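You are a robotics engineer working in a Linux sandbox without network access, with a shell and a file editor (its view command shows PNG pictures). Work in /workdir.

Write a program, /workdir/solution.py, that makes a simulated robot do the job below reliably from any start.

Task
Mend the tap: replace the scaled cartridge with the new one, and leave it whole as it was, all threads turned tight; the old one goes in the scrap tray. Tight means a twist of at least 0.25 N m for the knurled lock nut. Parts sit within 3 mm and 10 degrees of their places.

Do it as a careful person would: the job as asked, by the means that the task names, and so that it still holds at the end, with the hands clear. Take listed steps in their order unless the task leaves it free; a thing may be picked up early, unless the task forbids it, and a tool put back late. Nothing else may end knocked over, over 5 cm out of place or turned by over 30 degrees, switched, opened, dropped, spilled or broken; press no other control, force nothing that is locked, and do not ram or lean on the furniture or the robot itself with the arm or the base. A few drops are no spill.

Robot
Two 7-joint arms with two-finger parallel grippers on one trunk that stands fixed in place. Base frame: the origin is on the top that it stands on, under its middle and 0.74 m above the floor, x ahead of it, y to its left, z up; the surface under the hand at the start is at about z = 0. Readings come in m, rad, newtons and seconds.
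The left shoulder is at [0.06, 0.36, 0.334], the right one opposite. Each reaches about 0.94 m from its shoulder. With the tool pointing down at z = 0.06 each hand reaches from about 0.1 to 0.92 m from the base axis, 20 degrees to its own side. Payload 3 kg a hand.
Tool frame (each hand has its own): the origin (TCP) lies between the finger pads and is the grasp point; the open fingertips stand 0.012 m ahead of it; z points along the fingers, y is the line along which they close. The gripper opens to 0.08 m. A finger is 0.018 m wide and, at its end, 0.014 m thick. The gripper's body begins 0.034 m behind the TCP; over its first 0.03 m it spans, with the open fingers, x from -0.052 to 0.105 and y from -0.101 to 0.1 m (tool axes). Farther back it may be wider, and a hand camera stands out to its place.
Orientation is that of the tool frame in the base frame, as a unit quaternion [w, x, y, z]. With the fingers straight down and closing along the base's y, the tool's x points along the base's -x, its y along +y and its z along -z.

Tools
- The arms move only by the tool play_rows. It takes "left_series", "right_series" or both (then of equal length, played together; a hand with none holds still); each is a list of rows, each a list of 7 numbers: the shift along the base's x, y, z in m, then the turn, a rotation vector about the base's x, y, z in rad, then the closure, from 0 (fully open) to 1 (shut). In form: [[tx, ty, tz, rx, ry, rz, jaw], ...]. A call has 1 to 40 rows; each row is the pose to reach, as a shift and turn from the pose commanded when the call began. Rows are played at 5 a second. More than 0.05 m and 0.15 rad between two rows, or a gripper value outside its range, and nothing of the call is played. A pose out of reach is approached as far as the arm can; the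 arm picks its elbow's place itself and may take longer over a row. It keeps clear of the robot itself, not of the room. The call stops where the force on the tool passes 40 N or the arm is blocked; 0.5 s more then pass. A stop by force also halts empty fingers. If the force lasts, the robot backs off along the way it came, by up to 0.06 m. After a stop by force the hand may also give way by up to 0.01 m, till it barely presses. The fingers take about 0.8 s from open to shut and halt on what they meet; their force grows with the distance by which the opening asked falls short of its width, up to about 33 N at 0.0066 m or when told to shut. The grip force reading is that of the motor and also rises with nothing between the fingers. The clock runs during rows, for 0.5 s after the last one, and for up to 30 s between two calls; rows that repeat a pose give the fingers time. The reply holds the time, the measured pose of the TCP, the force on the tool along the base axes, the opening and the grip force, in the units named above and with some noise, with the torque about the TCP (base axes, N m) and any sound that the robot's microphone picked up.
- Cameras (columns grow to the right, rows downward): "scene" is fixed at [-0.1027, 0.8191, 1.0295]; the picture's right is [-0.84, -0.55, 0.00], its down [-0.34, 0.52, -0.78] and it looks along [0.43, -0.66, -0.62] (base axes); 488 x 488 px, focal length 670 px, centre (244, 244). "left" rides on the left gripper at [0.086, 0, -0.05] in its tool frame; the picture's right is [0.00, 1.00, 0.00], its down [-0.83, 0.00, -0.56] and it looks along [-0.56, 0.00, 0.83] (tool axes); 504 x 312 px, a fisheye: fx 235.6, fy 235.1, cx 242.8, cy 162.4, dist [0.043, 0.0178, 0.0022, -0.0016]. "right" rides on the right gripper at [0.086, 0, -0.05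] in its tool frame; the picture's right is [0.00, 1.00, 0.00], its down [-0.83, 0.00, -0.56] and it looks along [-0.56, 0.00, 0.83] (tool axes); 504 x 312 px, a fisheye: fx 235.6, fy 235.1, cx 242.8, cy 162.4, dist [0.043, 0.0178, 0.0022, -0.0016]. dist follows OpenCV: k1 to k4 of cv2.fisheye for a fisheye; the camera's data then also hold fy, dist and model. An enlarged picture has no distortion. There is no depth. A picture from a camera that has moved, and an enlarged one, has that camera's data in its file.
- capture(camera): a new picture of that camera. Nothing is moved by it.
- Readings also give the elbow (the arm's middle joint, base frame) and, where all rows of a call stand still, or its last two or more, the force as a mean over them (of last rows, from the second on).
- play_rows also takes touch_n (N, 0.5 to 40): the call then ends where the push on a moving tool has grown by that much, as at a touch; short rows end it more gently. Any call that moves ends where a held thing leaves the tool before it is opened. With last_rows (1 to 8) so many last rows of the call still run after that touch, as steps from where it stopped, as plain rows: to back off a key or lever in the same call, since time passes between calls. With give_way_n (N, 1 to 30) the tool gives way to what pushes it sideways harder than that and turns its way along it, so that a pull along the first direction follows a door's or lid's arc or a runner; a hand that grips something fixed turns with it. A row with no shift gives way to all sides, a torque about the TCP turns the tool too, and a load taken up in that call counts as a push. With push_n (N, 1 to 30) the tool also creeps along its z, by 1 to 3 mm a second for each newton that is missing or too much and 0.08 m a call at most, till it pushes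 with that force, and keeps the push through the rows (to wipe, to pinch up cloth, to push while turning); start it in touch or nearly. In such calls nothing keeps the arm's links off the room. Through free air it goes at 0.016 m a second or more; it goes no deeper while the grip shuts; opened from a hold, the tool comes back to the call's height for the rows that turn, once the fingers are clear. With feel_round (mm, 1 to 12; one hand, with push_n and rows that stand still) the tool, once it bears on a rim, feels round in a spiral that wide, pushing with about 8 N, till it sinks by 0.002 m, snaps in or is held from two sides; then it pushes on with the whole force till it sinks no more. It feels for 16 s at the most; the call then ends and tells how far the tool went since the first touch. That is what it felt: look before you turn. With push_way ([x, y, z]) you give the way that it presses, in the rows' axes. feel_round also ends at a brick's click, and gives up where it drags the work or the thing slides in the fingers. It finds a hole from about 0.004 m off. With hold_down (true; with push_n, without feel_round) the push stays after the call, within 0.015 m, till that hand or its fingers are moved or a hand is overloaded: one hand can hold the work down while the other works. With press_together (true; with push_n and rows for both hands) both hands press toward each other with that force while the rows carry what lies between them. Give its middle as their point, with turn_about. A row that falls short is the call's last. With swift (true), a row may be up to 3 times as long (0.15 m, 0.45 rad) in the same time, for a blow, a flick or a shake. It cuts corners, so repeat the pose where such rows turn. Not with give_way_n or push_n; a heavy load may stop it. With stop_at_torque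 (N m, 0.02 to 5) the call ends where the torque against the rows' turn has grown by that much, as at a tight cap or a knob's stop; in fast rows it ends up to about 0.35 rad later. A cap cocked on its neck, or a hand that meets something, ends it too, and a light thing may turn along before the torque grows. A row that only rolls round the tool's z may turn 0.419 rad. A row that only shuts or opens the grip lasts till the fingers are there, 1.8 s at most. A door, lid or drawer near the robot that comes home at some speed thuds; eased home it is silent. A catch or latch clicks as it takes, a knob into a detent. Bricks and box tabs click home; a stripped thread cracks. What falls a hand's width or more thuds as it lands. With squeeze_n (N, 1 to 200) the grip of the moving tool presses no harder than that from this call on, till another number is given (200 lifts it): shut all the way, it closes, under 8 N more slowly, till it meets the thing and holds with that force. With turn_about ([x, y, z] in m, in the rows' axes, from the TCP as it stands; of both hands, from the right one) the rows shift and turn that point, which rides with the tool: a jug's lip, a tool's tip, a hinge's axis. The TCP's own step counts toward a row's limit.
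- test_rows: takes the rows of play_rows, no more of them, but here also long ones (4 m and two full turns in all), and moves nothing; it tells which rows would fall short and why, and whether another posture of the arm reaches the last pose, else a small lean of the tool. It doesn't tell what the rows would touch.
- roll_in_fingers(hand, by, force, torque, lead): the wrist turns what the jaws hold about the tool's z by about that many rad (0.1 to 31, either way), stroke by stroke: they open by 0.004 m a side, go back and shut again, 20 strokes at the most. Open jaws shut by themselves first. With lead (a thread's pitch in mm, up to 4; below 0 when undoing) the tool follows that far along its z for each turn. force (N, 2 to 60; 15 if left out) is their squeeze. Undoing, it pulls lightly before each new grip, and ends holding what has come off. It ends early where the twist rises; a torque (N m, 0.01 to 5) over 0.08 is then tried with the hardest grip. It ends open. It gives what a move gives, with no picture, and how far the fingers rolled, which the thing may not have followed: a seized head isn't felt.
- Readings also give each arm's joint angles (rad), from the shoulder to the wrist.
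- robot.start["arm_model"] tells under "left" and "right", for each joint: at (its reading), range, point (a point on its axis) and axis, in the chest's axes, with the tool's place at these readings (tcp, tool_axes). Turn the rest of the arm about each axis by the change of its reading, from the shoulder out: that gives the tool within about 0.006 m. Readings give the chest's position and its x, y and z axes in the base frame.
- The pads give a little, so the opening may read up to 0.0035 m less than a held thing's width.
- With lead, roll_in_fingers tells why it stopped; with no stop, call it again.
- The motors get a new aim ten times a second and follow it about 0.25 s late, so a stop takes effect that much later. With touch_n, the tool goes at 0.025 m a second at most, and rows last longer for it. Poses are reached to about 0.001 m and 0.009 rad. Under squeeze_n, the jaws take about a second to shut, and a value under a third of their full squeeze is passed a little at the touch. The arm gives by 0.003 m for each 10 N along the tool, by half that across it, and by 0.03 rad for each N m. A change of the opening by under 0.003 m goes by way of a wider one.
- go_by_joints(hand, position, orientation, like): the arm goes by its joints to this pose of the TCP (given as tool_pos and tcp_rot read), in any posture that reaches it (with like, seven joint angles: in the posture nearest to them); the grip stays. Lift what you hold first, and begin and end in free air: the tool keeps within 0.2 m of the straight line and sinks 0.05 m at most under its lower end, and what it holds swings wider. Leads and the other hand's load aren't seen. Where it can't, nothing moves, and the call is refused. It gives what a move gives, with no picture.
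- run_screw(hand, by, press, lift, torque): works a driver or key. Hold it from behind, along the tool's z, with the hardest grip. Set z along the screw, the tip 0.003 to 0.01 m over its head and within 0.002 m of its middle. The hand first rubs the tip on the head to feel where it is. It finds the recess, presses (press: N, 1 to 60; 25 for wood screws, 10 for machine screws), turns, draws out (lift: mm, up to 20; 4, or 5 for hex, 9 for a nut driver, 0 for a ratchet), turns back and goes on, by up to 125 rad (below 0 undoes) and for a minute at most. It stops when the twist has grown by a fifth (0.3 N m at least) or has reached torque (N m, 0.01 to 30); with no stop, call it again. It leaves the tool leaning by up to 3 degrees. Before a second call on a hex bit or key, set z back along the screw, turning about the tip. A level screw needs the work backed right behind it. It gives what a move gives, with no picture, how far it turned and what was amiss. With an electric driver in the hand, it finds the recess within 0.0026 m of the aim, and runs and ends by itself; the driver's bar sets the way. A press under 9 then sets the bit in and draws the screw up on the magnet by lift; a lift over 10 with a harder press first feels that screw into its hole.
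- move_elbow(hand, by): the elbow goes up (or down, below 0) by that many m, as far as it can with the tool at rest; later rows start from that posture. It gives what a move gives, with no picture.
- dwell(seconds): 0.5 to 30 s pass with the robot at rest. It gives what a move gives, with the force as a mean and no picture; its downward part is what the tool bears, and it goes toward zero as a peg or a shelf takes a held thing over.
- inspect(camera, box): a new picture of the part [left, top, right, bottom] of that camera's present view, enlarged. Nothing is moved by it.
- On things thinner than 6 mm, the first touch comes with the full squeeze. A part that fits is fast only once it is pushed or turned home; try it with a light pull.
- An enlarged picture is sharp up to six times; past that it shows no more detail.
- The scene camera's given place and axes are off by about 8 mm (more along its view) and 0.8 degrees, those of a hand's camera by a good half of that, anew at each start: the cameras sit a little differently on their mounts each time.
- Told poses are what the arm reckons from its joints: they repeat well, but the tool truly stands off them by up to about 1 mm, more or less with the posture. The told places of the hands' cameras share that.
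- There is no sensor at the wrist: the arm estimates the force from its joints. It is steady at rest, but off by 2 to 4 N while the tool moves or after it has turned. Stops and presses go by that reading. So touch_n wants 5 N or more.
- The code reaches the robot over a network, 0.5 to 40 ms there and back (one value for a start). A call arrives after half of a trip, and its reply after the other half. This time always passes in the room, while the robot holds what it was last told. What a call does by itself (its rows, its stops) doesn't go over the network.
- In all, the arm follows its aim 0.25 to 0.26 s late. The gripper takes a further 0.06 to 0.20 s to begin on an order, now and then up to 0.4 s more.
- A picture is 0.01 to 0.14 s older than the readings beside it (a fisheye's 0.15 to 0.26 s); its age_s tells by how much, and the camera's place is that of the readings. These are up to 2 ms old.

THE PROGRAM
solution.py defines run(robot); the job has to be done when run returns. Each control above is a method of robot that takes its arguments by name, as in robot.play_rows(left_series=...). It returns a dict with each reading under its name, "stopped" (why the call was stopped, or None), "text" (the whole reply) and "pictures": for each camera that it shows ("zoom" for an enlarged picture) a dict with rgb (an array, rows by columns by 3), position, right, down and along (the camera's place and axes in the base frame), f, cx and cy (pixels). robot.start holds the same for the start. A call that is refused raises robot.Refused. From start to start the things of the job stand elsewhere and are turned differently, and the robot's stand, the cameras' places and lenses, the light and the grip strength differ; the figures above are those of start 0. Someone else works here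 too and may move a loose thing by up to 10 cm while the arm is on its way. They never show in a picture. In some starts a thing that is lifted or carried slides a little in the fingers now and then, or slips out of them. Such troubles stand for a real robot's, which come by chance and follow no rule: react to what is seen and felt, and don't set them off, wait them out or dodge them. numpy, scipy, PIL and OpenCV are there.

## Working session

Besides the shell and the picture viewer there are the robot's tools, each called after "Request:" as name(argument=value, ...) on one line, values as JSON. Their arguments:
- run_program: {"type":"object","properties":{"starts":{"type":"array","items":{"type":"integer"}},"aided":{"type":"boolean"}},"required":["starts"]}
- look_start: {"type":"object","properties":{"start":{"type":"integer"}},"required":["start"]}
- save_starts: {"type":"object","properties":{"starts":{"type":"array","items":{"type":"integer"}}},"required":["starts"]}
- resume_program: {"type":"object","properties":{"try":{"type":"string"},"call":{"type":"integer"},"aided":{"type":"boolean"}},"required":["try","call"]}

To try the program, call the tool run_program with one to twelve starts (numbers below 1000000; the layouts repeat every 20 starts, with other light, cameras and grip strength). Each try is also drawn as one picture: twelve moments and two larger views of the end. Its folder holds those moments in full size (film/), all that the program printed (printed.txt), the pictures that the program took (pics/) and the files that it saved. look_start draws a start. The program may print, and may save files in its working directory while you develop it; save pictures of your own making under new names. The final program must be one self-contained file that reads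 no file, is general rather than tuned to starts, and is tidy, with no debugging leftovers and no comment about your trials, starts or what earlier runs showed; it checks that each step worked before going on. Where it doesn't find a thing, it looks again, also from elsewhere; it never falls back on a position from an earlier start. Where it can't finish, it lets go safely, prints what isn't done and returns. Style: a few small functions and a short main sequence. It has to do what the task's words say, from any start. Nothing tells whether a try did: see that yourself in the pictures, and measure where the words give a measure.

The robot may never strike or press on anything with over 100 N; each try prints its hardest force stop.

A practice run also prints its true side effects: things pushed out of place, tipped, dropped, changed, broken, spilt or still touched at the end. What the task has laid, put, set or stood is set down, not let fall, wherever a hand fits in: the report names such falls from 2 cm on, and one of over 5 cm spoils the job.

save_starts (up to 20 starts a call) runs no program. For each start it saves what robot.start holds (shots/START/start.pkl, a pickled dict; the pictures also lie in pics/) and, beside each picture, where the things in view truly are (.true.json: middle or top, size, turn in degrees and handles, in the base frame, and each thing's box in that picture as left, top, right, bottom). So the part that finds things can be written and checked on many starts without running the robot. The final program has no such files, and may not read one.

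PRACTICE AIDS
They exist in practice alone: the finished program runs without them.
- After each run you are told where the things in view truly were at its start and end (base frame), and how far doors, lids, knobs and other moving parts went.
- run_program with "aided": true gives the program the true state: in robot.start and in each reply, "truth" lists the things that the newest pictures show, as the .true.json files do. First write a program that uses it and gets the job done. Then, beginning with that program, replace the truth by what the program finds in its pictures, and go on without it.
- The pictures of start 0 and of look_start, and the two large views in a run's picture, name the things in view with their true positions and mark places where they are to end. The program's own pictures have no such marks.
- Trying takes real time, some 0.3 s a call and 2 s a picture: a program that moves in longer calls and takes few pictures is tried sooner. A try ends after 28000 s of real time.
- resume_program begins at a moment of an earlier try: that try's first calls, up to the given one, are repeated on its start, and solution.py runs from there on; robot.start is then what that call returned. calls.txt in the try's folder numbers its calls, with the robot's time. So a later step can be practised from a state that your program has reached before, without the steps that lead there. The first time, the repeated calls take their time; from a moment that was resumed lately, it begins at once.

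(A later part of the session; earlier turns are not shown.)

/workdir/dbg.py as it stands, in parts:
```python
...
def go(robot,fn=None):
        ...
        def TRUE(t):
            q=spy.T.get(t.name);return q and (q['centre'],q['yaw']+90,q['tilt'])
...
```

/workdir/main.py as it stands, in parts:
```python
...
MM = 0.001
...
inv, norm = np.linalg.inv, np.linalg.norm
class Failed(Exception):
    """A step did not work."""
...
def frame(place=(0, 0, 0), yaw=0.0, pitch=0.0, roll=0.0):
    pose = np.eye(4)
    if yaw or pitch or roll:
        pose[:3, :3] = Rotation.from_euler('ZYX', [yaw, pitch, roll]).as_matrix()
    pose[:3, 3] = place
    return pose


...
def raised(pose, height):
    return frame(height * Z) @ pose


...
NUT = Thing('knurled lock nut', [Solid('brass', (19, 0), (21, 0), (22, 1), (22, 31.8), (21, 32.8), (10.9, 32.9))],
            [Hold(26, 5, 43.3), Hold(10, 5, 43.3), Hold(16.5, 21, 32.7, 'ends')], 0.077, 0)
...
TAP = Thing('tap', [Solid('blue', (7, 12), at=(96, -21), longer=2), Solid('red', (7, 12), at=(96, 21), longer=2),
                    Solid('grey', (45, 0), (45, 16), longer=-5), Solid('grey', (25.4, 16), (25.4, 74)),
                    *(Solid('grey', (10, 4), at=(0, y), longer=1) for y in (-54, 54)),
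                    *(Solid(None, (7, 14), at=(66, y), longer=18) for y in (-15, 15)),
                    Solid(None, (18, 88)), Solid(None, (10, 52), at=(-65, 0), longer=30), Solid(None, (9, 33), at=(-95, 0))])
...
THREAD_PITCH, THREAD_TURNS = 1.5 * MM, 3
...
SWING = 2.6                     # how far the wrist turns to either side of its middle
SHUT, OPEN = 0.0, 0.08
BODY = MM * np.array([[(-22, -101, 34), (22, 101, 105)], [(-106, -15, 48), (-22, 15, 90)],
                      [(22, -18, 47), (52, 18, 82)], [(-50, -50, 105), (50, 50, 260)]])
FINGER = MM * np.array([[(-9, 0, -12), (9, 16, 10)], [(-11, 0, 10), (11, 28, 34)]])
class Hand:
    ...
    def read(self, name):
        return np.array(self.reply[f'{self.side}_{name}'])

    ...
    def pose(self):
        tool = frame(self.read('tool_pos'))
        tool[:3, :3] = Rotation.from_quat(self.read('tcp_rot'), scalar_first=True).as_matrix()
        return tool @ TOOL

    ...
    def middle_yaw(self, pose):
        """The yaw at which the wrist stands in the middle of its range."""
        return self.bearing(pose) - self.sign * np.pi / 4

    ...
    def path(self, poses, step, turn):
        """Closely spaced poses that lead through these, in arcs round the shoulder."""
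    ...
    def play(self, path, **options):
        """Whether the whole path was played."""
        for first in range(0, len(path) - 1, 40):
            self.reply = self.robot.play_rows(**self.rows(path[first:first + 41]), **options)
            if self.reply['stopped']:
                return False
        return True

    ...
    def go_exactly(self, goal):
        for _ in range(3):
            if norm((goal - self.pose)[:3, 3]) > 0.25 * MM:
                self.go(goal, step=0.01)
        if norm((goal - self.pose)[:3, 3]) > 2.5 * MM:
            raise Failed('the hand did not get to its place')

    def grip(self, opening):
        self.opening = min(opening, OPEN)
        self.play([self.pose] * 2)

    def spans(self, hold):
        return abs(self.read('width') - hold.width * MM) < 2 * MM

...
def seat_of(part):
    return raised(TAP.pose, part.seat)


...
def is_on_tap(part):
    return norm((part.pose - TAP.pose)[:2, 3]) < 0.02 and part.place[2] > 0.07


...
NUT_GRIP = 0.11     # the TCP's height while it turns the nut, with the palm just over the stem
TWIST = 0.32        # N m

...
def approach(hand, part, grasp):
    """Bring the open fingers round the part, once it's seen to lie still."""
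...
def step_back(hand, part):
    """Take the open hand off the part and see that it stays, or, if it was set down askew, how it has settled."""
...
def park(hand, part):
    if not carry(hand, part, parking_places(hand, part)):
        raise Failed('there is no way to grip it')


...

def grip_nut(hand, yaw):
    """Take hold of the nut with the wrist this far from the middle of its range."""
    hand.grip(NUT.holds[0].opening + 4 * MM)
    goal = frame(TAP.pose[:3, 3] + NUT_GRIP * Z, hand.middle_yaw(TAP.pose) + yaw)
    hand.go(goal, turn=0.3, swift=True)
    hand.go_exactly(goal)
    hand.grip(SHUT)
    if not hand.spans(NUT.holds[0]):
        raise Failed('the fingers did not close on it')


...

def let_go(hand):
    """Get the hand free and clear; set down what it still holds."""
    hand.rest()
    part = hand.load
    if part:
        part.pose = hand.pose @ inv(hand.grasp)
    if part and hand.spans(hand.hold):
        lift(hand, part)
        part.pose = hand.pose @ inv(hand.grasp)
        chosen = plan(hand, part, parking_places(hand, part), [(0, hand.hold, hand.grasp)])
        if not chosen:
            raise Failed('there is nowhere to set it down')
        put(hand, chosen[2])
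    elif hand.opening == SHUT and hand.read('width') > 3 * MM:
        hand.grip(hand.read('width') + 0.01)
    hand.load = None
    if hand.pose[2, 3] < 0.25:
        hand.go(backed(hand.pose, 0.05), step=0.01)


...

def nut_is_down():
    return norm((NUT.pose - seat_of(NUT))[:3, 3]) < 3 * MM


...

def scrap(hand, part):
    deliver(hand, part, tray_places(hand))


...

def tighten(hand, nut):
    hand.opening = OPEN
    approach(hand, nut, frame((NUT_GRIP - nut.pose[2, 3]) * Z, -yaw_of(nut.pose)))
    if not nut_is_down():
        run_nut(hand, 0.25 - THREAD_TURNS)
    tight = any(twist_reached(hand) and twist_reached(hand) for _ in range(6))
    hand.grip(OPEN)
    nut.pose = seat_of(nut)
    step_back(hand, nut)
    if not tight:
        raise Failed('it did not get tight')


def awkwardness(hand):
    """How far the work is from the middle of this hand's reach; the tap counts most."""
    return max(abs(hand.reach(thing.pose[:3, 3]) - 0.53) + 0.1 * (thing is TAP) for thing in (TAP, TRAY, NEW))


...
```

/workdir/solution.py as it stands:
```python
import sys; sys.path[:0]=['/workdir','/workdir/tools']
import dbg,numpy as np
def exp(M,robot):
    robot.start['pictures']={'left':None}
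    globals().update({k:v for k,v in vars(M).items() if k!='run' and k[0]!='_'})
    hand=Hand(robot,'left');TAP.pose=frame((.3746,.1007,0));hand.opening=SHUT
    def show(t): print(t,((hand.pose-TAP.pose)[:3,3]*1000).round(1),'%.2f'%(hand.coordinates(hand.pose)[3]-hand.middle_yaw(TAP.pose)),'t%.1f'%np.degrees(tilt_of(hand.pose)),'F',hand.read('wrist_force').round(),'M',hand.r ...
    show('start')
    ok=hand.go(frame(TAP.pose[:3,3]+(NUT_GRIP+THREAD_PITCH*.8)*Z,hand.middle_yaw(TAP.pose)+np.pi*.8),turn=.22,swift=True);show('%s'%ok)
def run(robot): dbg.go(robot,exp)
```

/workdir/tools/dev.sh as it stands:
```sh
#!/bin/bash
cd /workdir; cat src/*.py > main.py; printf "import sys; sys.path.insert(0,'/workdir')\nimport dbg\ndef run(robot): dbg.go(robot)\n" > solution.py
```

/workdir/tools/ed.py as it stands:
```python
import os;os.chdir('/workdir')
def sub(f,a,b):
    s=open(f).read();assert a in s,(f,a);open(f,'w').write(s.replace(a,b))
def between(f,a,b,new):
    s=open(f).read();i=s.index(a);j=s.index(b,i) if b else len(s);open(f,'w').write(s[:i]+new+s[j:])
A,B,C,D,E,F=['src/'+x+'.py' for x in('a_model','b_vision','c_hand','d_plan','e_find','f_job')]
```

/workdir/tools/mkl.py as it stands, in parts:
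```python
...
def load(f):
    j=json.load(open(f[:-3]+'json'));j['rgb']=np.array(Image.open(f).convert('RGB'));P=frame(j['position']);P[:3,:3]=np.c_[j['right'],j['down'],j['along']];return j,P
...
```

```bash
cd /workdir && d=$(ls -d runs/0* | tail -1); echo $d; cut -c1-260 $d/log.txt | head -20
```

```text
runs/038_start102
start [  0.6  -1.  109.7] -2.51 t0.5 F [10.  2.  0.] M [0.1  0.68 0.01] 0.0424 43.9 [-0.89  0.78  1.41  2.6  -1.21  0.84 -2.48] ([0.375, 0.1, 0.097], 145.0, 0)
   !! 1 ['stopped in row 15 (left hand): the force on the tool passed its limit at 40 N (the readings are from after the stop); the commanded pose is now the measured one']
False [  0.1  -0.7 110.6] 0.43 t0.1 F [ 4.  7. 12.] M [-0.04  0.59 -0.02] 0.0424 43.9 [-0.66  0.26  1.24  2.67 -0.58  0.45  0.06] ([0.375, 0.1, 0.098], -45.0, 0)
TIME 4 {'play_rows': (1, 4)}
FINAL {'new cartridge': ([0.153, -0.088, 0.037], -29.0, 0), 'heat limit ring': ([0.22, -0.16, 0.005], -90.0, 0), 'stem adapter': ([0.38, -0.04, 0.011], -90.0, 0), 'tap lever': ([0.375, 0.3, 0.012], -91.0, 0), 'knurled lock nut': ([0.375, 0.1, 0.098], -135.0, 0
```

```bash
cd /workdir && cp solution.py /tmp/exp_base.py && sed -i 's/turn=.22,swift=True/turn=.13/' solution.py
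```

```text
(no output)
```

Request:
resume_program(try="036_start102", call=219, aided=true)

```text
start 102: the program ran to its end; ended at 315 s after 1 calls; force stops 1, the hardest at 40 N; side effects: hk lock nut is still touched; picture: runs/039_start102/film.png
truly, at the start (base frame, m): new cartridge middle [0.153, -0.088, 0.037], turned -29.0 degrees; tap lever middle [0.349, 0.1, 0.14], turned -90.0 degrees; dome cover middle [0.375, 0.1, 0.1], turned -90.0 degrees; scrap top [0.365, -0.2, 0.004], turned -90.0 degrees; leaflet middle [0.616, 0.113, 0.133], turned -102.0 degrees; tool box lid middle [0.664, 0.62, 0.167], turned to -0.0 degrees (shut 0.0, open 105.0); scrap tray middle [0.365, -0.2, 0.015], turned -90.0 degrees
truly, at the end (base frame, m): new cartridge middle [0.153, -0.088, 0.037], turned -29.0 degrees; heat limit ring middle [0.22, -0.16, 0.005], turned -90.0 degrees; stem adapter middle [0.38, -0.04, 0.011], turned -90.0 degrees; tap lever middle [0.375, 0.3, 0.012], turned -91.0 degrees; knurled lock nut middle [0.375, 0.1, 0.098], turned -135.0 degrees; dome cover middle [0.28, -0.04, 0.026], turned -90.0 degrees; scaled cartridge middle [0.374, 0.1, 0.103], turned -90.0 degrees; scrap top [0.365, -0.2, 0.004], turned -90.0 degrees; leaflet middle [0.616, 0.113, 0.133], turned -102.0 degrees; scrap tray middle [0.365, -0.2, 0.015], turned -90.0 degrees
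truly, parts that move: tool box lid turns from 0 (shut) to 105 (open) degrees: -0 at the start, -0 to -0 on the way, -0 at the end
```

```bash
cd /workdir && d=$(ls -d runs/0* | tail -1); echo $d; cut -c1-200 $d/log.txt | head -3; sed 's/turn=.22,swift=True/turn=.22,swift=True,squeeze_n=20/' /tmp/exp_base.py > solution.py
```

```text
runs/039_start102
start [  0.6  -1.  109.7] -2.51 t0.5 F [10.  2.  0.] M [0.1  0.68 0.01] 0.0424 43.9 [-0.89  0.78  1.41  2.6  -1.21  0.84 -2.48] ([0.375, 0.1, 0.097], 145.0, 0)
   !! 1 ['stopped in row 25 (left hand): the force on the tool passed its limit at 40 N (the readings are from after the stop); the commanded pose is now the measured one']
False [  0.   -0.4 110.6] 0.43 t0.2 F [-10.  13.  33.] M [ 1.   -1.16 -0.28] 0.0424 44.0 [-0.66  0.26  1.24  2.67 -0.58  0.46  0.06] ([0.375, 0.1, 0.098], -45.0, 0)
```

Request:
resume_program(try="036_start102", call=219, aided=true)

```text
start 102: the program ran to its end; ended at 314 s after 1 calls; force stops 0; side effects: hk lock nut is still touched; picture: runs/040_start102/film.png
truly, at the start (base frame, m): new cartridge middle [0.153, -0.088, 0.037], turned -29.0 degrees; tap lever middle [0.349, 0.1, 0.14], turned -90.0 degrees; dome cover middle [0.375, 0.1, 0.1], turned -90.0 degrees; scrap top [0.365, -0.2, 0.004], turned -90.0 degrees; leaflet middle [0.616, 0.113, 0.133], turned -102.0 degrees; tool box lid middle [0.664, 0.62, 0.167], turned to -0.0 degrees (shut 0.0, open 105.0); scrap tray middle [0.365, -0.2, 0.015], turned -90.0 degrees
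truly, at the end (base frame, m): new cartridge middle [0.153, -0.088, 0.037], turned -29.0 degrees; heat limit ring middle [0.22, -0.16, 0.005], turned -90.0 degrees; stem adapter middle [0.38, -0.04, 0.011], turned -90.0 degrees; tap lever middle [0.375, 0.3, 0.012], turned -91.0 degrees; knurled lock nut middle [0.375, 0.1, 0.098], turned -16.0 degrees; dome cover middle [0.28, -0.04, 0.026], turned -90.0 degrees; scaled cartridge middle [0.374, 0.1, 0.103], turned -90.0 degrees; scrap top [0.365, -0.2, 0.004], turned -90.0 degrees; leaflet middle [0.616, 0.113, 0.133], turned -102.0 degrees; scrap tray middle [0.365, -0.2, 0.015], turned -90.0 degrees
truly, parts that move: tool box lid turns from 0 (shut) to 105 (open) degrees: -0 at the start, -0 to -0 on the way, -0 at the end
```

```bash
cd /workdir && d=$(ls -d runs/0* | tail -1); echo $d; cut -c1-200 $d/log.txt | head -3
```

```text
runs/040_start102
start [  0.6  -1.  109.7] -2.51 t0.5 F [10.  2.  0.] M [0.1  0.68 0.01] 0.0424 43.9 [-0.89  0.78  1.41  2.6  -1.21  0.84 -2.48] ([0.375, 0.1, 0.097], 145.0, 0)
True [ -0.2  -0.7 111.3] 2.51 t0.4 F [-2. -5.  0.] M [-0.15 -0.47  0.05] 0.0424 22.2 [-0.22  0.1   0.87  2.7  -0.21  0.39  1.88] ([0.375, 0.1, 0.098], 74.0, 0)
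TIME 9 {'play_rows': (1, 9)}
```

```bash
cd /workdir && grep -A1 "passed its limit" runs/02[89]_start52/log.txt runs/030_start52/log.txt | grep -v "passed its\|^--" | cut -c1-250; for f in $(grep -l "passed its limit" runs/02[67]*/log.txt runs/03[2-5]*/log.txt); do echo $f; grep -B1 -A1 "passed its limit" $f | cut -c1-150; done | head -60; python - <<'E'
import pickle,glob
for r in sorted(glob.glob('/workdir/runs/02[67]_*')+glob.glob('/workdir/runs/03[45]_*')):
    g=0
    for f in sorted(glob.glob(r+'/fit_*.pkl'))[:12]:
        d=pickle.load(open(f,'rb'))
        if d['tag']=='in hand': g=(d['read']['left_gripper_force'],d['read']['right_gripper_force']);break
    print(r[14:],g,end='; ')
E
```

```text
runs/029_start52/log.txt-roll [  0.2   0.  108.2] yaw -67 tilt 0.3 F [-2.7  2.2  7.5] M [ 0.4   0.   -0.02] 0.0432 31.4 [-0.6  -0.16  1.67  2.78  0.46  0.38 -0.52] ([0.275, 0.05, 0.093], 32.0, 0) ([0.274, 0.05, 0.103], 0.0, 0)
runs/030_start52/log.txt-roll [  1.4  -0.8 111.8] yaw -21 tilt 1.6 F [-2.7  0.9  2.8] M [-0.11 -0.11 -0.13] 0.0432 31.0 [-0.43 -0.02  1.4   2.78  0.01  0.39  0.6 ] ([0.275, 0.05, 0.094], 76.0, 0) ([0.274, 0.05, 0.103], 0.0, 0)
runs/030_start52/log.txt-roll [ -0.1  -0.4 113. ] yaw -14 tilt 0.6 F [-1.9  0.5  3.7] M [ 0.26  0.01 -0.14] 0.0433 30.6 [-0.38 -0.06  1.38  2.79  0.15  0.38  0.61] ([0.275, 0.05, 0.094], 76.0, 0) ([0.274, 0.05, 0.103], 0.0, 0)
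runs/030_start52/log.txt-   ~~ 57 687.2 knurled lock nut in hand [-0.3  0.1 17.5 90.4  0. ] -> [-1.8 -0.  20.  96.5  0. ] at [0.275, 0.05, 0.094]
runs/030_start52/log.txt-roll [  0.6  -0.6 111.6] yaw -43 tilt 0.5 F [ 1.1 -4.1  0.6] M [ 0.07  0.17 -0.16] 0.0432 31.3 [-0.42 -0.04  1.41  2.79  0.1   0.36  0.14] ([0.275, 0.05, 0.093], 38.0, 0) ([0.274, 0.05, 0.103], 0.0, 0)
runs/030_start52/log.txt-roll [ -0.3   0.2 112.5] yaw -30 tilt 0.1 F [-0.3 -0.6 -0.3] M [-0.02 -0.09 -0.21] 0.0428 29.9 [-0.39 -0.06  1.4   2.8   0.18  0.36  0.31] ([0.275, 0.05, 0.093], 18.0, 0) ([0.274, 0.05, 0.103], 0.0, 0)
runs/030_start52/log.txt-roll [  0.4   0.  111.9] yaw -44 tilt 0.5 F [ 0.6 -4.4 -1.7] M [ 0.12  0.   -0.37] 0.0437 30.9 [-0.33 -0.04  1.33  2.8   0.14  0.35  0.1 ] ([0.275, 0.05, 0.093], -10.0, 0) ([0.274, 0.05, 0.102], 0.0, 0)
runs/026_start31/log.txt
  363 confirm tap lever 0.40 shift [ 0.1 -0.2  0. ] yaw -0.2 tilt 0.0 | err [ 0.8 -0.9  0.3] yaw -0 tilt 0
   !! 364 ['the right wrist leant on something, up to 58 N', 'hardest press of base, trunk or arm so far: 46 N', 'stopped in row 10 (right hand): the 
scaled cartridge: stopped in row 10 (right hand): the force on the tool passed its limit at 40 N (the readings are from after the stop); the commanded
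STEP scrap scaled cartridge 364 516.1
runs/027_start52/log.txt
  455 confirm knurled lock nut 0.34 shift [0.2 0.1 0. ] yaw 0.0 tilt 0.0 | err [-0.2  0.3 -0. ] yaw 10 tilt 0
   !! 476 ['stopped in row 16 (left hand): the force on the tool passed its limit at 40 N (the readings are from after the stop); the commanded pose i
knurled lock nut: stopped in row 16 (left hand): the force on the tool passed its limit at 40 N (the readings are from after the stop); the commanded 
STEP tighten knurled lock nut 476 631.0
--
   twist ([0.275, 0.05, 0.095], 129.0, 0)
   !! 518 ['stopped: the force on the tool passed its limit at 40 N (the readings are from after the stop); the commanded pose is now the measured one
   twist ([0.275, 0.05, 0.095], 56.0, 0)
   !! 525 ['stopped: the force on the tool passed its limit at 51 N (the readings are from after the stop); the commanded pose is now the measured one
   twist ([0.275, 0.05, 0.095], 3.0, 0)
   !! 532 ['stopped: the force on the tool passed its limit at 40 N (the readings are from after the stop); the commanded pose is now the measured one
   twist ([0.275, 0.05, 0.095], -64.0, 0)
   !! 539 ['stopped: the force on the tool passed its limit at 40 N (the readings are from after the stop); the commanded pose is now the measured one
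   twist ([0.275, 0.05, 0.095], -62.0, 0)
   !! 546 ['stopped: the force on the tool passed its limit at 40 N (the readings are from after the stop); the commanded pose is now the measured one
   ~~ 546 742.4 knurled lock nut in hand [ -0.6  -0.1  14.5 -47.6   0. ] -> [ -1.7  -0.1  16.6 -48.    0. ] at [0.275, 0.05, 0.094]
--
  571 confirm knurled lock nut 0.37 shift [-0.3  0.2  0. ] yaw 0.0 tilt 0.4 | err [-0.5  0.1  0.7] yaw -5 tilt 0
   !! 584 ['stopped: the force on the tool passed its limit at 40 N (the readings are from after the stop); the commanded pose is now the measured one
   twist ([0.275, 0.05, 0.094], 107.0, 0)
   !! 591 ['stopped: the force on the tool passed its limit at 40 N (the readings are from after the stop); the commanded pose is now the measured one
   ** 591 829.5 knurled lock nut LOST [0.275, 0.05, 0.094] 17.0 -> [0.275, 0.05, 0.093] -107.0 tilt 0
--
   twist ([0.275, 0.05, 0.093], -17.0, 0)
   !! 605 ['stopped: the force on the tool passed its limit at 40 N (the readings are from after the stop); the commanded pose is now the measured one
   twist ([0.275, 0.05, 0.093], -20.0, 0)
   !! 612 ['stopped: the force on the tool passed its limit at 40 N (the readings are from after the stop); the commanded pose is now the measured one
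   twist ([0.275, 0.05, 0.093], -20.0, 0)
   !! 617 ['stopped: the force on the tool passed its limit at 40 N (the readings are from after the stop); the commanded pose is now the measured one
   twist ([0.275, 0.05, 0.093], -21.0, 0)
--
   twist ([0.275, 0.05, 0.093], -17.0, 0)
   !! 628 ['stopped: the force on the tool passed its limit at 40 N (the readings are from after the stop); the commanded pose is now the measured one
   twist ([0.275, 0.05, 0.093], -17.0, 0)
--
  653 confirm knurled lock nut 0.37 shift [-0.2 -0.2  0. ] yaw 0.0 tilt 0.0 | err [-0.5 -0.1  0.5] yaw 17 tilt 0
   !! 667 ['stopped: the force on the tool passed its limit at 40 N (the readings are from after the stop); the commanded pose is now the measured one
   twist ([0.275, 0.05, 0.093], -17.0, 0)
   !! 674 ['stopped: the force on the tool passed its limit at 40 N (the readings are from after the stop); the commanded pose is now the measured one
   twist ([0.275, 0.05, 0.093], -17.0, 0)
   !! 681 ['stopped: the force on the tool passed its limit at 40 N (the readings are from after the stop); the commanded pose is now the measured one
   twist ([0.275, 0.05, 0.093], -17.0, 0)
   !! 688 ['stopped: the force on the tool passed its limit at 40 N (the readings are from after the stop); the commanded pose is now the measured one
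   twist ([0.275, 0.05, 0.093], -17.0, 0)
   !! 695 ['stopped: the force on the tool passed its limit at 40 N (the readings are from after the stop); the commanded pose is now the measured one
   twist ([0.275, 0.05, 0.093], -18.0, 0)
   !! 702 ['stopped: the force on the tool passed its limit at 40 N (the readings are from after the stop); the commanded pose is now the measured one
   twist ([0.275, 0.05, 0.093], -18.0, 0)
--
   twist ([0.275, 0.05, 0.093], -22.0, 0)
   !! 748 ['stopped: the force on the tool passed its limit at 40 N (the readings are from after the stop); the commanded pose is now the measured one
   twist ([0.275, 0.05, 0.093], -23.0, 0)
   !! 755 ['stopped: the force on the tool passed its limit at 40 N (the readings are from after the stop); the commanded pose is now the measured one
   twist ([0.275, 0.05, 0.093], -23.0, 0)
026_start24 (0.1, 28.3); 026_start25 (0.1, 26.6); 026_start26 (0.1, 33.9); 026_start31 (0.1, 41.8); 026_start32 (35.2, 0.1); 026_start35 (35.8, 0.1); 026_start36 (0.0, 31.2); 026_start38 (0.0, 40.4); 027_start20 (36.0, 0.0); 027_start34 (0.0, 34.7); 027_start44 (0.1, 37.7); 027_start45 (0.1, 30.1); 027_start46 (0.0, 40.6); 027_start51 (0.0, 36.3); 027_start52 (31.0, 0.1); 027_start55 (34.6, 0.0); 034_start0 (33.0, 0.0); 034_start1 (0.0, 32.2); 034_start13 (0.0, 39.0); 034_start2 (34.8, 0.0); 034_start7 (0.0, 33.8); 034_start9 (0.1, 30.1); 035_start1 (0.0, 32.1); 035_start10 (0.1, 31.3); 035_start13 (0.1, 39.0); 035_start4 (0.1, 37.9); 035_start7 (0.2, 34.3); 
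```

```bash
cd /workdir && python - <<'E'
s=open('/tmp/exp_base.py').read()
i=s.index("    ok=hand.go(");j=s.index('def run')
s=s[:i]+'''    def to(y,dz=0,**o): return hand.go(frame(TAP.pose[:3,3]+(NUT_GRIP+dz+THREAD_PITCH*(y+2.51)/6.283)*Z,hand.middle_yaw(TAP.pose)+y),turn=.22,swift=True,**o)
    for sq in (200,200,30,30,20,20,200,12,200):
        show('sq %d fwd %s'%(sq,to(1.0,squeeze_n=sq)))
        show('   back %s'%to(-2.51,squeeze_n=sq))
'''+s[j:]
s=s.replace("show('start')","import os;os.environ['Q']='1'").replace("'M',hand.read('moment'),","")
open('solution.py','w').write(s)
E
```

```text
(no output)
```

Request:
resume_program(try="036_start102", call=219, aided=true)

```text
start 102: the program ran to its end; ended at 374 s after 18 calls; force stops 2, the hardest at 40 N; side effects: hk lock nut is still touched; picture: runs/041_start102/film.png
truly, at the start (base frame, m): new cartridge middle [0.153, -0.088, 0.037], turned -29.0 degrees; tap lever middle [0.349, 0.1, 0.14], turned -90.0 degrees; dome cover middle [0.375, 0.1, 0.1], turned -90.0 degrees; scrap top [0.365, -0.2, 0.004], turned -90.0 degrees; leaflet middle [0.616, 0.113, 0.133], turned -102.0 degrees; tool box lid middle [0.664, 0.62, 0.167], turned to -0.0 degrees (shut 0.0, open 105.0); scrap tray middle [0.365, -0.2, 0.015], turned -90.0 degrees
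truly, at the end (base frame, m): new cartridge middle [0.153, -0.088, 0.037], turned -29.0 degrees; heat limit ring middle [0.22, -0.16, 0.005], turned -90.0 degrees; stem adapter middle [0.38, -0.04, 0.011], turned -90.0 degrees; tap lever middle [0.375, 0.3, 0.012], turned -91.0 degrees; knurled lock nut middle [0.375, 0.1, 0.097], turned 57.0 degrees; dome cover middle [0.28, -0.04, 0.026], turned -90.0 degrees; scaled cartridge middle [0.374, 0.1, 0.103], turned -90.0 degrees; scrap top [0.365, -0.2, 0.004], turned -90.0 degrees; leaflet middle [0.616, 0.113, 0.133], turned -102.0 degrees; scrap tray middle [0.365, -0.2, 0.015], turned -90.0 degrees
truly, parts that move: tool box lid turns from 0 (shut) to 105 (open) degrees: -0 at the start, -0 to -0 on the way, -0 at the end
```

```bash
cd /workdir && d=$(ls -d runs/0* | tail -1); echo $d; cut -c1-200 $d/log.txt | sed -E 's/ +/ /g' | head -24
```

```text
runs/041_start102
sq 200 fwd False [ 0.2 -0.6 110.6] 0.62 t0.1 F [-5. 7. 20.] 0.0424 44.2 [-0.62 0.23 1.21 2.68 -0.52 0.43 0.2 ] ([0.375, 0.1, 0.098], -34.0, 0)
 back True [ 0.5 -1. 109.8] -2.51 t0.3 F [10. -3. 0.] 0.0421 43.8 [-0.89 0.78 1.41 2.6 -1.2 0.84 -2.49] ([0.375, 0.1, 0.097], 147.0, 0)
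sq 200 fwd True [ 0.2 -0.7 110.9] 1.00 t0.3 F [ 4. -5. 6.] 0.0424 44.3 [-0.54 0.18 1.15 2.69 -0.41 0.4 0.51] ([0.375, 0.1, 0.098], -12.0, 0)
 back False [ 0.3 -0.5 110.8] 0.55 t0.4 F [6. 0. 0.] 0.0424 44.1 [-0.64 0.23 1.23 2.68 -0.55 0.43 0.16] ([0.375, 0.1, 0.098], -38.0, 0)
sq 30 fwd True [ 0.1 -0.7 110.9] 1.00 t0.1 F [ 5. -9. -1.] 0.0424 26.8 [-0.54 0.18 1.15 2.69 -0.41 0.41 0.51] ([0.375, 0.1, 0.098], -12.0, 0)
 back True [ 0.6 -1. 109.8] -2.51 t0.4 F [10. -7. -1.] 0.0424 26.3 [-0.89 0.78 1.41 2.6 -1.19 0.83 -2.49] ([0.375, 0.1, 0.097], 147.0, 0)
sq 30 fwd True [ -0.2 -0.6 110.9] 1.00 t0.7 F [ 9. -13. -1.] 0.0424 26.5 [-0.55 0.18 1.16 2.7 -0.43 0.4 0.52] ([0.375, 0.1, 0.098], -12.0, 0)
 back True [ 0.7 -1.1 110.1] -2.50 t0.8 F [ 14. -14. -0.] 0.0424 26.6 [-0.9 0.78 1.41 2.6 -1.21 0.83 -2.47] ([0.375, 0.1, 0.097], 147.0, 0)
sq 20 fwd True [ -0.8 -0.1 111.2] 0.99 t0.9 F [ 9. -15. 0.] 0.0424 22.1 [-0.57 0.17 1.18 2.7 -0.42 0.39 0.51] ([0.375, 0.1, 0.098], -13.0, 0)
 back True [ 0.6 -0.9 111. ] -2.50 t1.1 F [ 14. -15. -2.] 0.0424 22.4 [-0.9 0.78 1.42 2.6 -1.22 0.83 -2.47] ([0.375, 0.1, 0.097], 147.0, 0)
sq 20 fwd True [ -0.4 -0.2 111.7] 0.99 t1.3 F [ 3. -18. 3.] 0.0424 22.0 [-0.57 0.17 1.18 2.7 -0.43 0.38 0.51] ([0.375, 0.1, 0.098], -13.0, 0)
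 back True [ 0.5 -1.1 110.6] -2.51 t1.3 F [ 16. -18. 4.] 0.0424 22.4 [-0.9 0.79 1.42 2.6 -1.23 0.83 -2.47] ([0.375, 0.1, 0.097], 147.0, 0)
sq 200 fwd True [ 0. -0.6 110.9] 0.99 t1.3 F [ 8. -24. 2.] 0.0424 43.3 [-0.58 0.19 1.18 2.7 -0.47 0.39 0.55] ([0.375, 0.1, 0.098], -12.0, 0)
 back True [ 0.7 -1. 109.8] -2.50 t1.5 F [ 19. -25. 2.] 0.0424 43.1 [-0.9 0.79 1.41 2.6 -1.23 0.83 -2.46] ([0.375, 0.1, 0.097], 148.0, 0)
 ~~ 15 362.1 knurled lock nut in hand [-0.5 -0. 12.7 13.6 0. ] -> [-5.7 0.1 11. 13.9 0. ] at [0.375, 0.1, 0.098]
sq 12 fwd True [ -4.8 2. 108.9] 0.99 t0.9 F [ -6. -18. 3.] 0.0424 13.4 [-0.62 0.19 1.21 2.71 -0.47 0.39 0.53] ([0.375, 0.1, 0.098], -14.0, 0)
 ~~ 16 365.9 knurled lock nut in hand [-5.7 0.1 11. 13.9 0. ] -> [ 1.2 -0.2 13.3 15. 0. ] at [0.375, 0.1, 0.097]
 back True [ -0.5 0.2 110.3] -2.50 t0.5 F [ 4. -18. 1.] 0.0424 13.9 [-0.9 0.81 1.42 2.6 -1.22 0.86 -2.48] ([0.375, 0.1, 0.097], 147.0, 0)
sq 200 fwd True [ 1.1 -1.2 110.7] 1.00 t0.8 F [ -4. -16. 2.] 0.0424 43.2 [-0.6 0.21 1.19 2.69 -0.49 0.41 0.56] ([0.375, 0.1, 0.098], -12.0, 0)
 back True [ -0.1 -0.2 109.9] -2.51 t1.0 F [ 3. -23. 0.] 0.0424 43.1 [-0.91 0.82 1.42 2.6 -1.23 0.86 -2.47] ([0.375, 0.1, 0.097], 147.0, 0)
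TIME 127 {'play_rows': (18, 127)}
FINAL {'new cartridge': ([0.153, -0.088, 0.037], -29.0, 0), 'heat limit ring': ([0.22, -0.16, 0.005], -90.0, 0), 'stem adapter': ([0.38, -0.04, 0.011], -90.0, 0), 'tap lever': ([0.375, 0.3, 0.012], -9
```

```bash
cd /workdir && python - <<'E'
import sys;sys.path.insert(0,'tools')
from ed import *
sub(C,'''    def grip(self, opening):
        self.opening = min(opening, OPEN)
        self.play([self.pose] * 2)''','''    def grip(self, opening, squeeze=FIRM):
        self.opening = min(opening, OPEN)
        self.play([self.pose] * 2, squeeze_n=squeeze)''')
sub(C,'''SHUT, OPEN = 0.0, 0.08
''','''SHUT, OPEN = 0.0, 0.08
LIGHT, FIRM = 20, 200           # limits to the squeeze, in newtons
''')
between(F,'def grip_nut(','def let_go(','''def grip_nut(hand, yaw, squeeze):
    """Take hold of the nut with the wrist this far from the middle of its range."""
    hand.grip(NUT.holds[0].opening + 4 * MM)
    goal = frame(TAP.pose[:3, 3] + NUT_GRIP * Z, hand.middle_yaw(TAP.pose) + yaw)
    hand.go(goal, turn=0.3, swift=True)
    hand.go_exactly(goal)
    hand.grip(SHUT, squeeze)
    if not hand.spans(NUT.holds[0]):
        raise Failed('the fingers did not close on it')
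    return goal


def run_nut(hand, turns, squeeze):
    """Run the nut along its thread, stroke by stroke; anticlockwise undoes it."""
    strokes = int(np.ceil(abs(turns) * np.pi / NUT_SWING))
    stroke = frame(THREAD_PITCH * turns / strokes * Z, 2 * np.pi * turns / strokes)
    for _ in range(strokes):
        start = grip_nut(hand, -NUT_SWING * np.sign(turns), squeeze)
        if not hand.go(start @ stroke, turn=0.22, swift=True):
            raise Failed(hand.reply['stopped'])


def twist_reached(hand):
    """Turn the nut on, with the fingers closing in line with the arm, where the wrist is steadiest."""
    grip_nut(hand, 0.7 - 0.8 * hand.sign, FIRM)
    hand.reply = hand.robot.roll_in_fingers(hand=hand.side, by=3, force=25, torque=TWIST, lead=THREAD_PITCH / MM)
    print('   twist', TRUE(NUT))  #dbg
    return 'torque asked for' in (hand.reply['stopped'] or '')


''')
sub(F,'''TWIST = 0.32 ''','''NUT_SWING = 2.5     # how far the wrist turns to either side of its middle with the nut
TWIST = 0.32 ''')
between(F,'def nut_is_down','def scrap(','''def approach_nut(hand):
    hand.opening = OPEN
    approach(hand, NUT, inv(NUT.pose) @ frame((*NUT.pose[:2, 3], NUT_GRIP)))


def leave_nut(hand, turns_out):
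    hand.grip(OPEN)
    NUT.pose = raised(seat_of(NUT), turns_out * THREAD_PITCH)
    step_back(hand, NUT)


def off_seat(part):
    return norm((part.pose - seat_of(part))[:3, 3])


def take_off(hand, part):
    if part is NUT and off_seat(NUT) < 8 * MM:
        approach_nut(hand)
        run_nut(hand, 0.25, FIRM)
        run_nut(hand, THREAD_TURNS + 0.75, LIGHT)
        leave_nut(hand, THREAD_TURNS)
    if is_on_tap(part):
        park(hand, part)


''')
between(F,'def tighten(','def awkwardness','''def tighten(hand, nut):
    approach_nut(hand)
    if off_seat(nut) > 3 * MM:
        run_nut(hand, 0.25 - THREAD_TURNS, LIGHT)
    tight = any(twist_reached(hand) and twist_reached(hand) for _ in range(6))
    leave_nut(hand, 0)
    if not tight:
        raise Failed('it did not get tight')


''')
E
tools/dev.sh
```

```text
(no output)
```

Request:
run_program(starts=[102,104,105,100,55], aided=true)

```text
start 102: the program ran to its end; ended at 869 s after 628 calls; force stops 0; side effects: none; picture: runs/042_start102/film.png
truly, at the start (base frame, m): new cartridge middle [0.153, -0.088, 0.037], turned -29.0 degrees; tap lever middle [0.349, 0.1, 0.14], turned -90.0 degrees; dome cover middle [0.375, 0.1, 0.1], turned -90.0 degrees; scrap top [0.365, -0.2, 0.004], turned -90.0 degrees; leaflet middle [0.616, 0.113, 0.133], turned -102.0 degrees; tool box lid middle [0.664, 0.62, 0.167], turned to -0.0 degrees (shut 0.0, open 105.0); scrap tray middle [0.365, -0.2, 0.015], turned -90.0 degrees
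truly, at the end (base frame, m): new cartridge middle [0.373, 0.1, 0.102], turned -90.0 degrees; tap lever middle [0.349, 0.1, 0.141], turned -90.0 degrees; dome cover middle [0.375, 0.1, 0.1], turned -90.0 degrees; scaled cartridge middle [0.364, -0.199, 0.041], turned -90.0 degrees; scrap top [0.365, -0.2, 0.004], turned -90.0 degrees; tool box lid middle [0.664, 0.62, 0.167], turned to -0.0 degrees (shut 0.0, open 105.0)
truly, parts that move: tool box lid turns from 0 (shut) to 105 (open) degrees: -0 at the start, -0 to -0 on the way, -0 at the end

start 104: the program ran to its end; ended at 1279 s after 910 calls; force stops 0; side effects: none; picture: runs/042_start104/film.png
truly, at the start (base frame, m): new cartridge middle [0.249, 0.078, 0.037], turned 5.0 degrees; tap lever middle [0.349, 0.1, 0.14], turned -90.0 degrees; dome cover middle [0.375, 0.1, 0.1], turned -90.0 degrees; scrap top [0.367, -0.142, 0.004], turned 153.0 degrees; leaflet middle [0.631, 0.128, 0.133], turned -76.0 degrees; tool box lid middle [0.664, 0.62, 0.167], turned to -0.0 degrees (shut 0.0, open 105.0); scrap tray middle [0.367, -0.142, 0.015], turned 153.0 degrees
truly, at the end (base frame, m): tap lever middle [0.349, 0.1, 0.14], turned -90.0 degrees; dome cover middle [0.375, 0.1, 0.1], turned -89.0 degrees; scaled cartridge middle [0.367, -0.14, 0.041], turned -89.0 degrees; scrap top [0.367, -0.142, 0.004], turned 153.0 degrees; tool box lid middle [0.664, 0.62, 0.167], turned to -0.0 degrees (shut 0.0, open 105.0)
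truly, parts that move: tool box lid turns from 0 (shut) to 105 (open) degrees: -0 at the start, -0 to -0 on the way, -0 at the end

start 105: the program ran to its end; ended at 971 s after 661 calls; force stops 0; side effects: none; picture: runs/042_start105/film.png
truly, at the start (base frame, m): new cartridge middle [0.199, 0.069, 0.037], turned -115.0 degrees; tap lever middle [0.249, 0.15, 0.14], turned -90.0 degrees; dome cover middle [0.275, 0.15, 0.1], turned -90.0 degrees; scrap top [0.265, -0.15, 0.004], turned -90.0 degrees; leaflet middle [0.501, 0.046, 0.133], turned -105.0 degrees; tool box lid middle [0.564, 0.67, 0.167], turned to -0.0 degrees (shut 0.0, open 105.0)
truly, at the end (base frame, m): new cartridge middle [0.273, 0.15, 0.102], turned -90.0 degrees; tap lever middle [0.249, 0.15, 0.141], turned -90.0 degrees; dome cover middle [0.275, 0.15, 0.1], turned -90.0 degrees; scaled cartridge middle [0.273, -0.125, 0.041], turned -90.0 degrees; scrap top [0.265, -0.15, 0.004], turned -90.0 degrees; tool box lid middle [0.564, 0.67, 0.167], turned to -0.0 degrees (shut 0.0, open 105.0); tool box middle [0.565, 0.67, 0.062], turned -87.0 degrees
truly, parts that move: tool box lid turns from 0 (shut) to 105 (open) degrees: -0 at the start, -0 to -0 on the way, -0 at the end

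start 100: the program ran to its end; ended at 905 s after 671 calls; force stops 0; side effects: none; picture: runs/042_start100/film.png
truly, at the start (base frame, m): new cartridge middle [0.208, -0.03, 0.037], turned -42.0 degrees; tap lever middle [0.299, 0.05, 0.14], turned -90.0 degrees; dome cover middle [0.325, 0.05, 0.1], turned -90.0 degrees; leaflet middle [0.559, -0.004, 0.133], turned -92.0 degrees; tool box lid middle [0.614, 0.57, 0.167], turned to -0.0 degrees (shut 0.0, open 105.0); tool box middle [0.615, 0.57, 0.062], turned -87.0 degrees
truly, at the end (base frame, m): tap lever middle [0.3, 0.05, 0.141], turned -91.0 degrees; dome cover middle [0.325, 0.05, 0.1], turned -90.0 degrees; scaled cartridge middle [0.186, -0.169, 0.041], turned -90.0 degrees; scrap top [0.186, -0.169, 0.004], turned -23.0 degrees; tool box lid middle [0.614, 0.57, 0.167], turned to -0.0 degrees (shut 0.0, open 105.0)
truly, parts that move: tool box lid turns from 0 (shut) to 105 (open) degrees: -0 at the start, -0 to -0 on the way, -0 at the end

start 55: the program ran to its end; ended at 940 s after 710 calls; force stops 0; side effects: none; picture: runs/042_start55/film.png
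truly, at the start (base frame, m): new cartridge middle [0.229, -0.123, 0.037], turned -17.0 degrees; tap lever middle [0.299, -0.1, 0.14], turned -90.0 degrees; dome cover middle [0.325, -0.1, 0.1], turned -90.0 degrees; scrap top [0.269, -0.325, 0.004], turned -70.0 degrees; leaflet middle [0.548, -0.223, 0.133], turned -86.0 degrees; scrap tray middle [0.269, -0.325, 0.015], turned -70.0 degrees
truly, at the end (base frame, m): new cartridge middle [0.323, -0.1, 0.102], turned -90.0 degrees; stem adapter middle [0.083, -0.211, 0.011], turned -92.0 degrees; tap lever middle [0.335, 0.1, 0.012], turned -91.0 degrees; dome cover middle [0.325, -0.1, 0.1], turned -90.0 degrees; scaled cartridge middle [0.266, -0.326, 0.041], turned -90.0 degrees; scrap top [0.269, -0.325, 0.004], turned -70.0 degrees; tool box lid middle [0.614, 0.42, 0.167], turned to -0.0 degrees (shut 0.0, open 105.0)
truly, parts that move: tool box lid turns from 0 (shut) to 105 (open) degrees: -0 at the start, -0 to -0 on the way, -0 at the end
```

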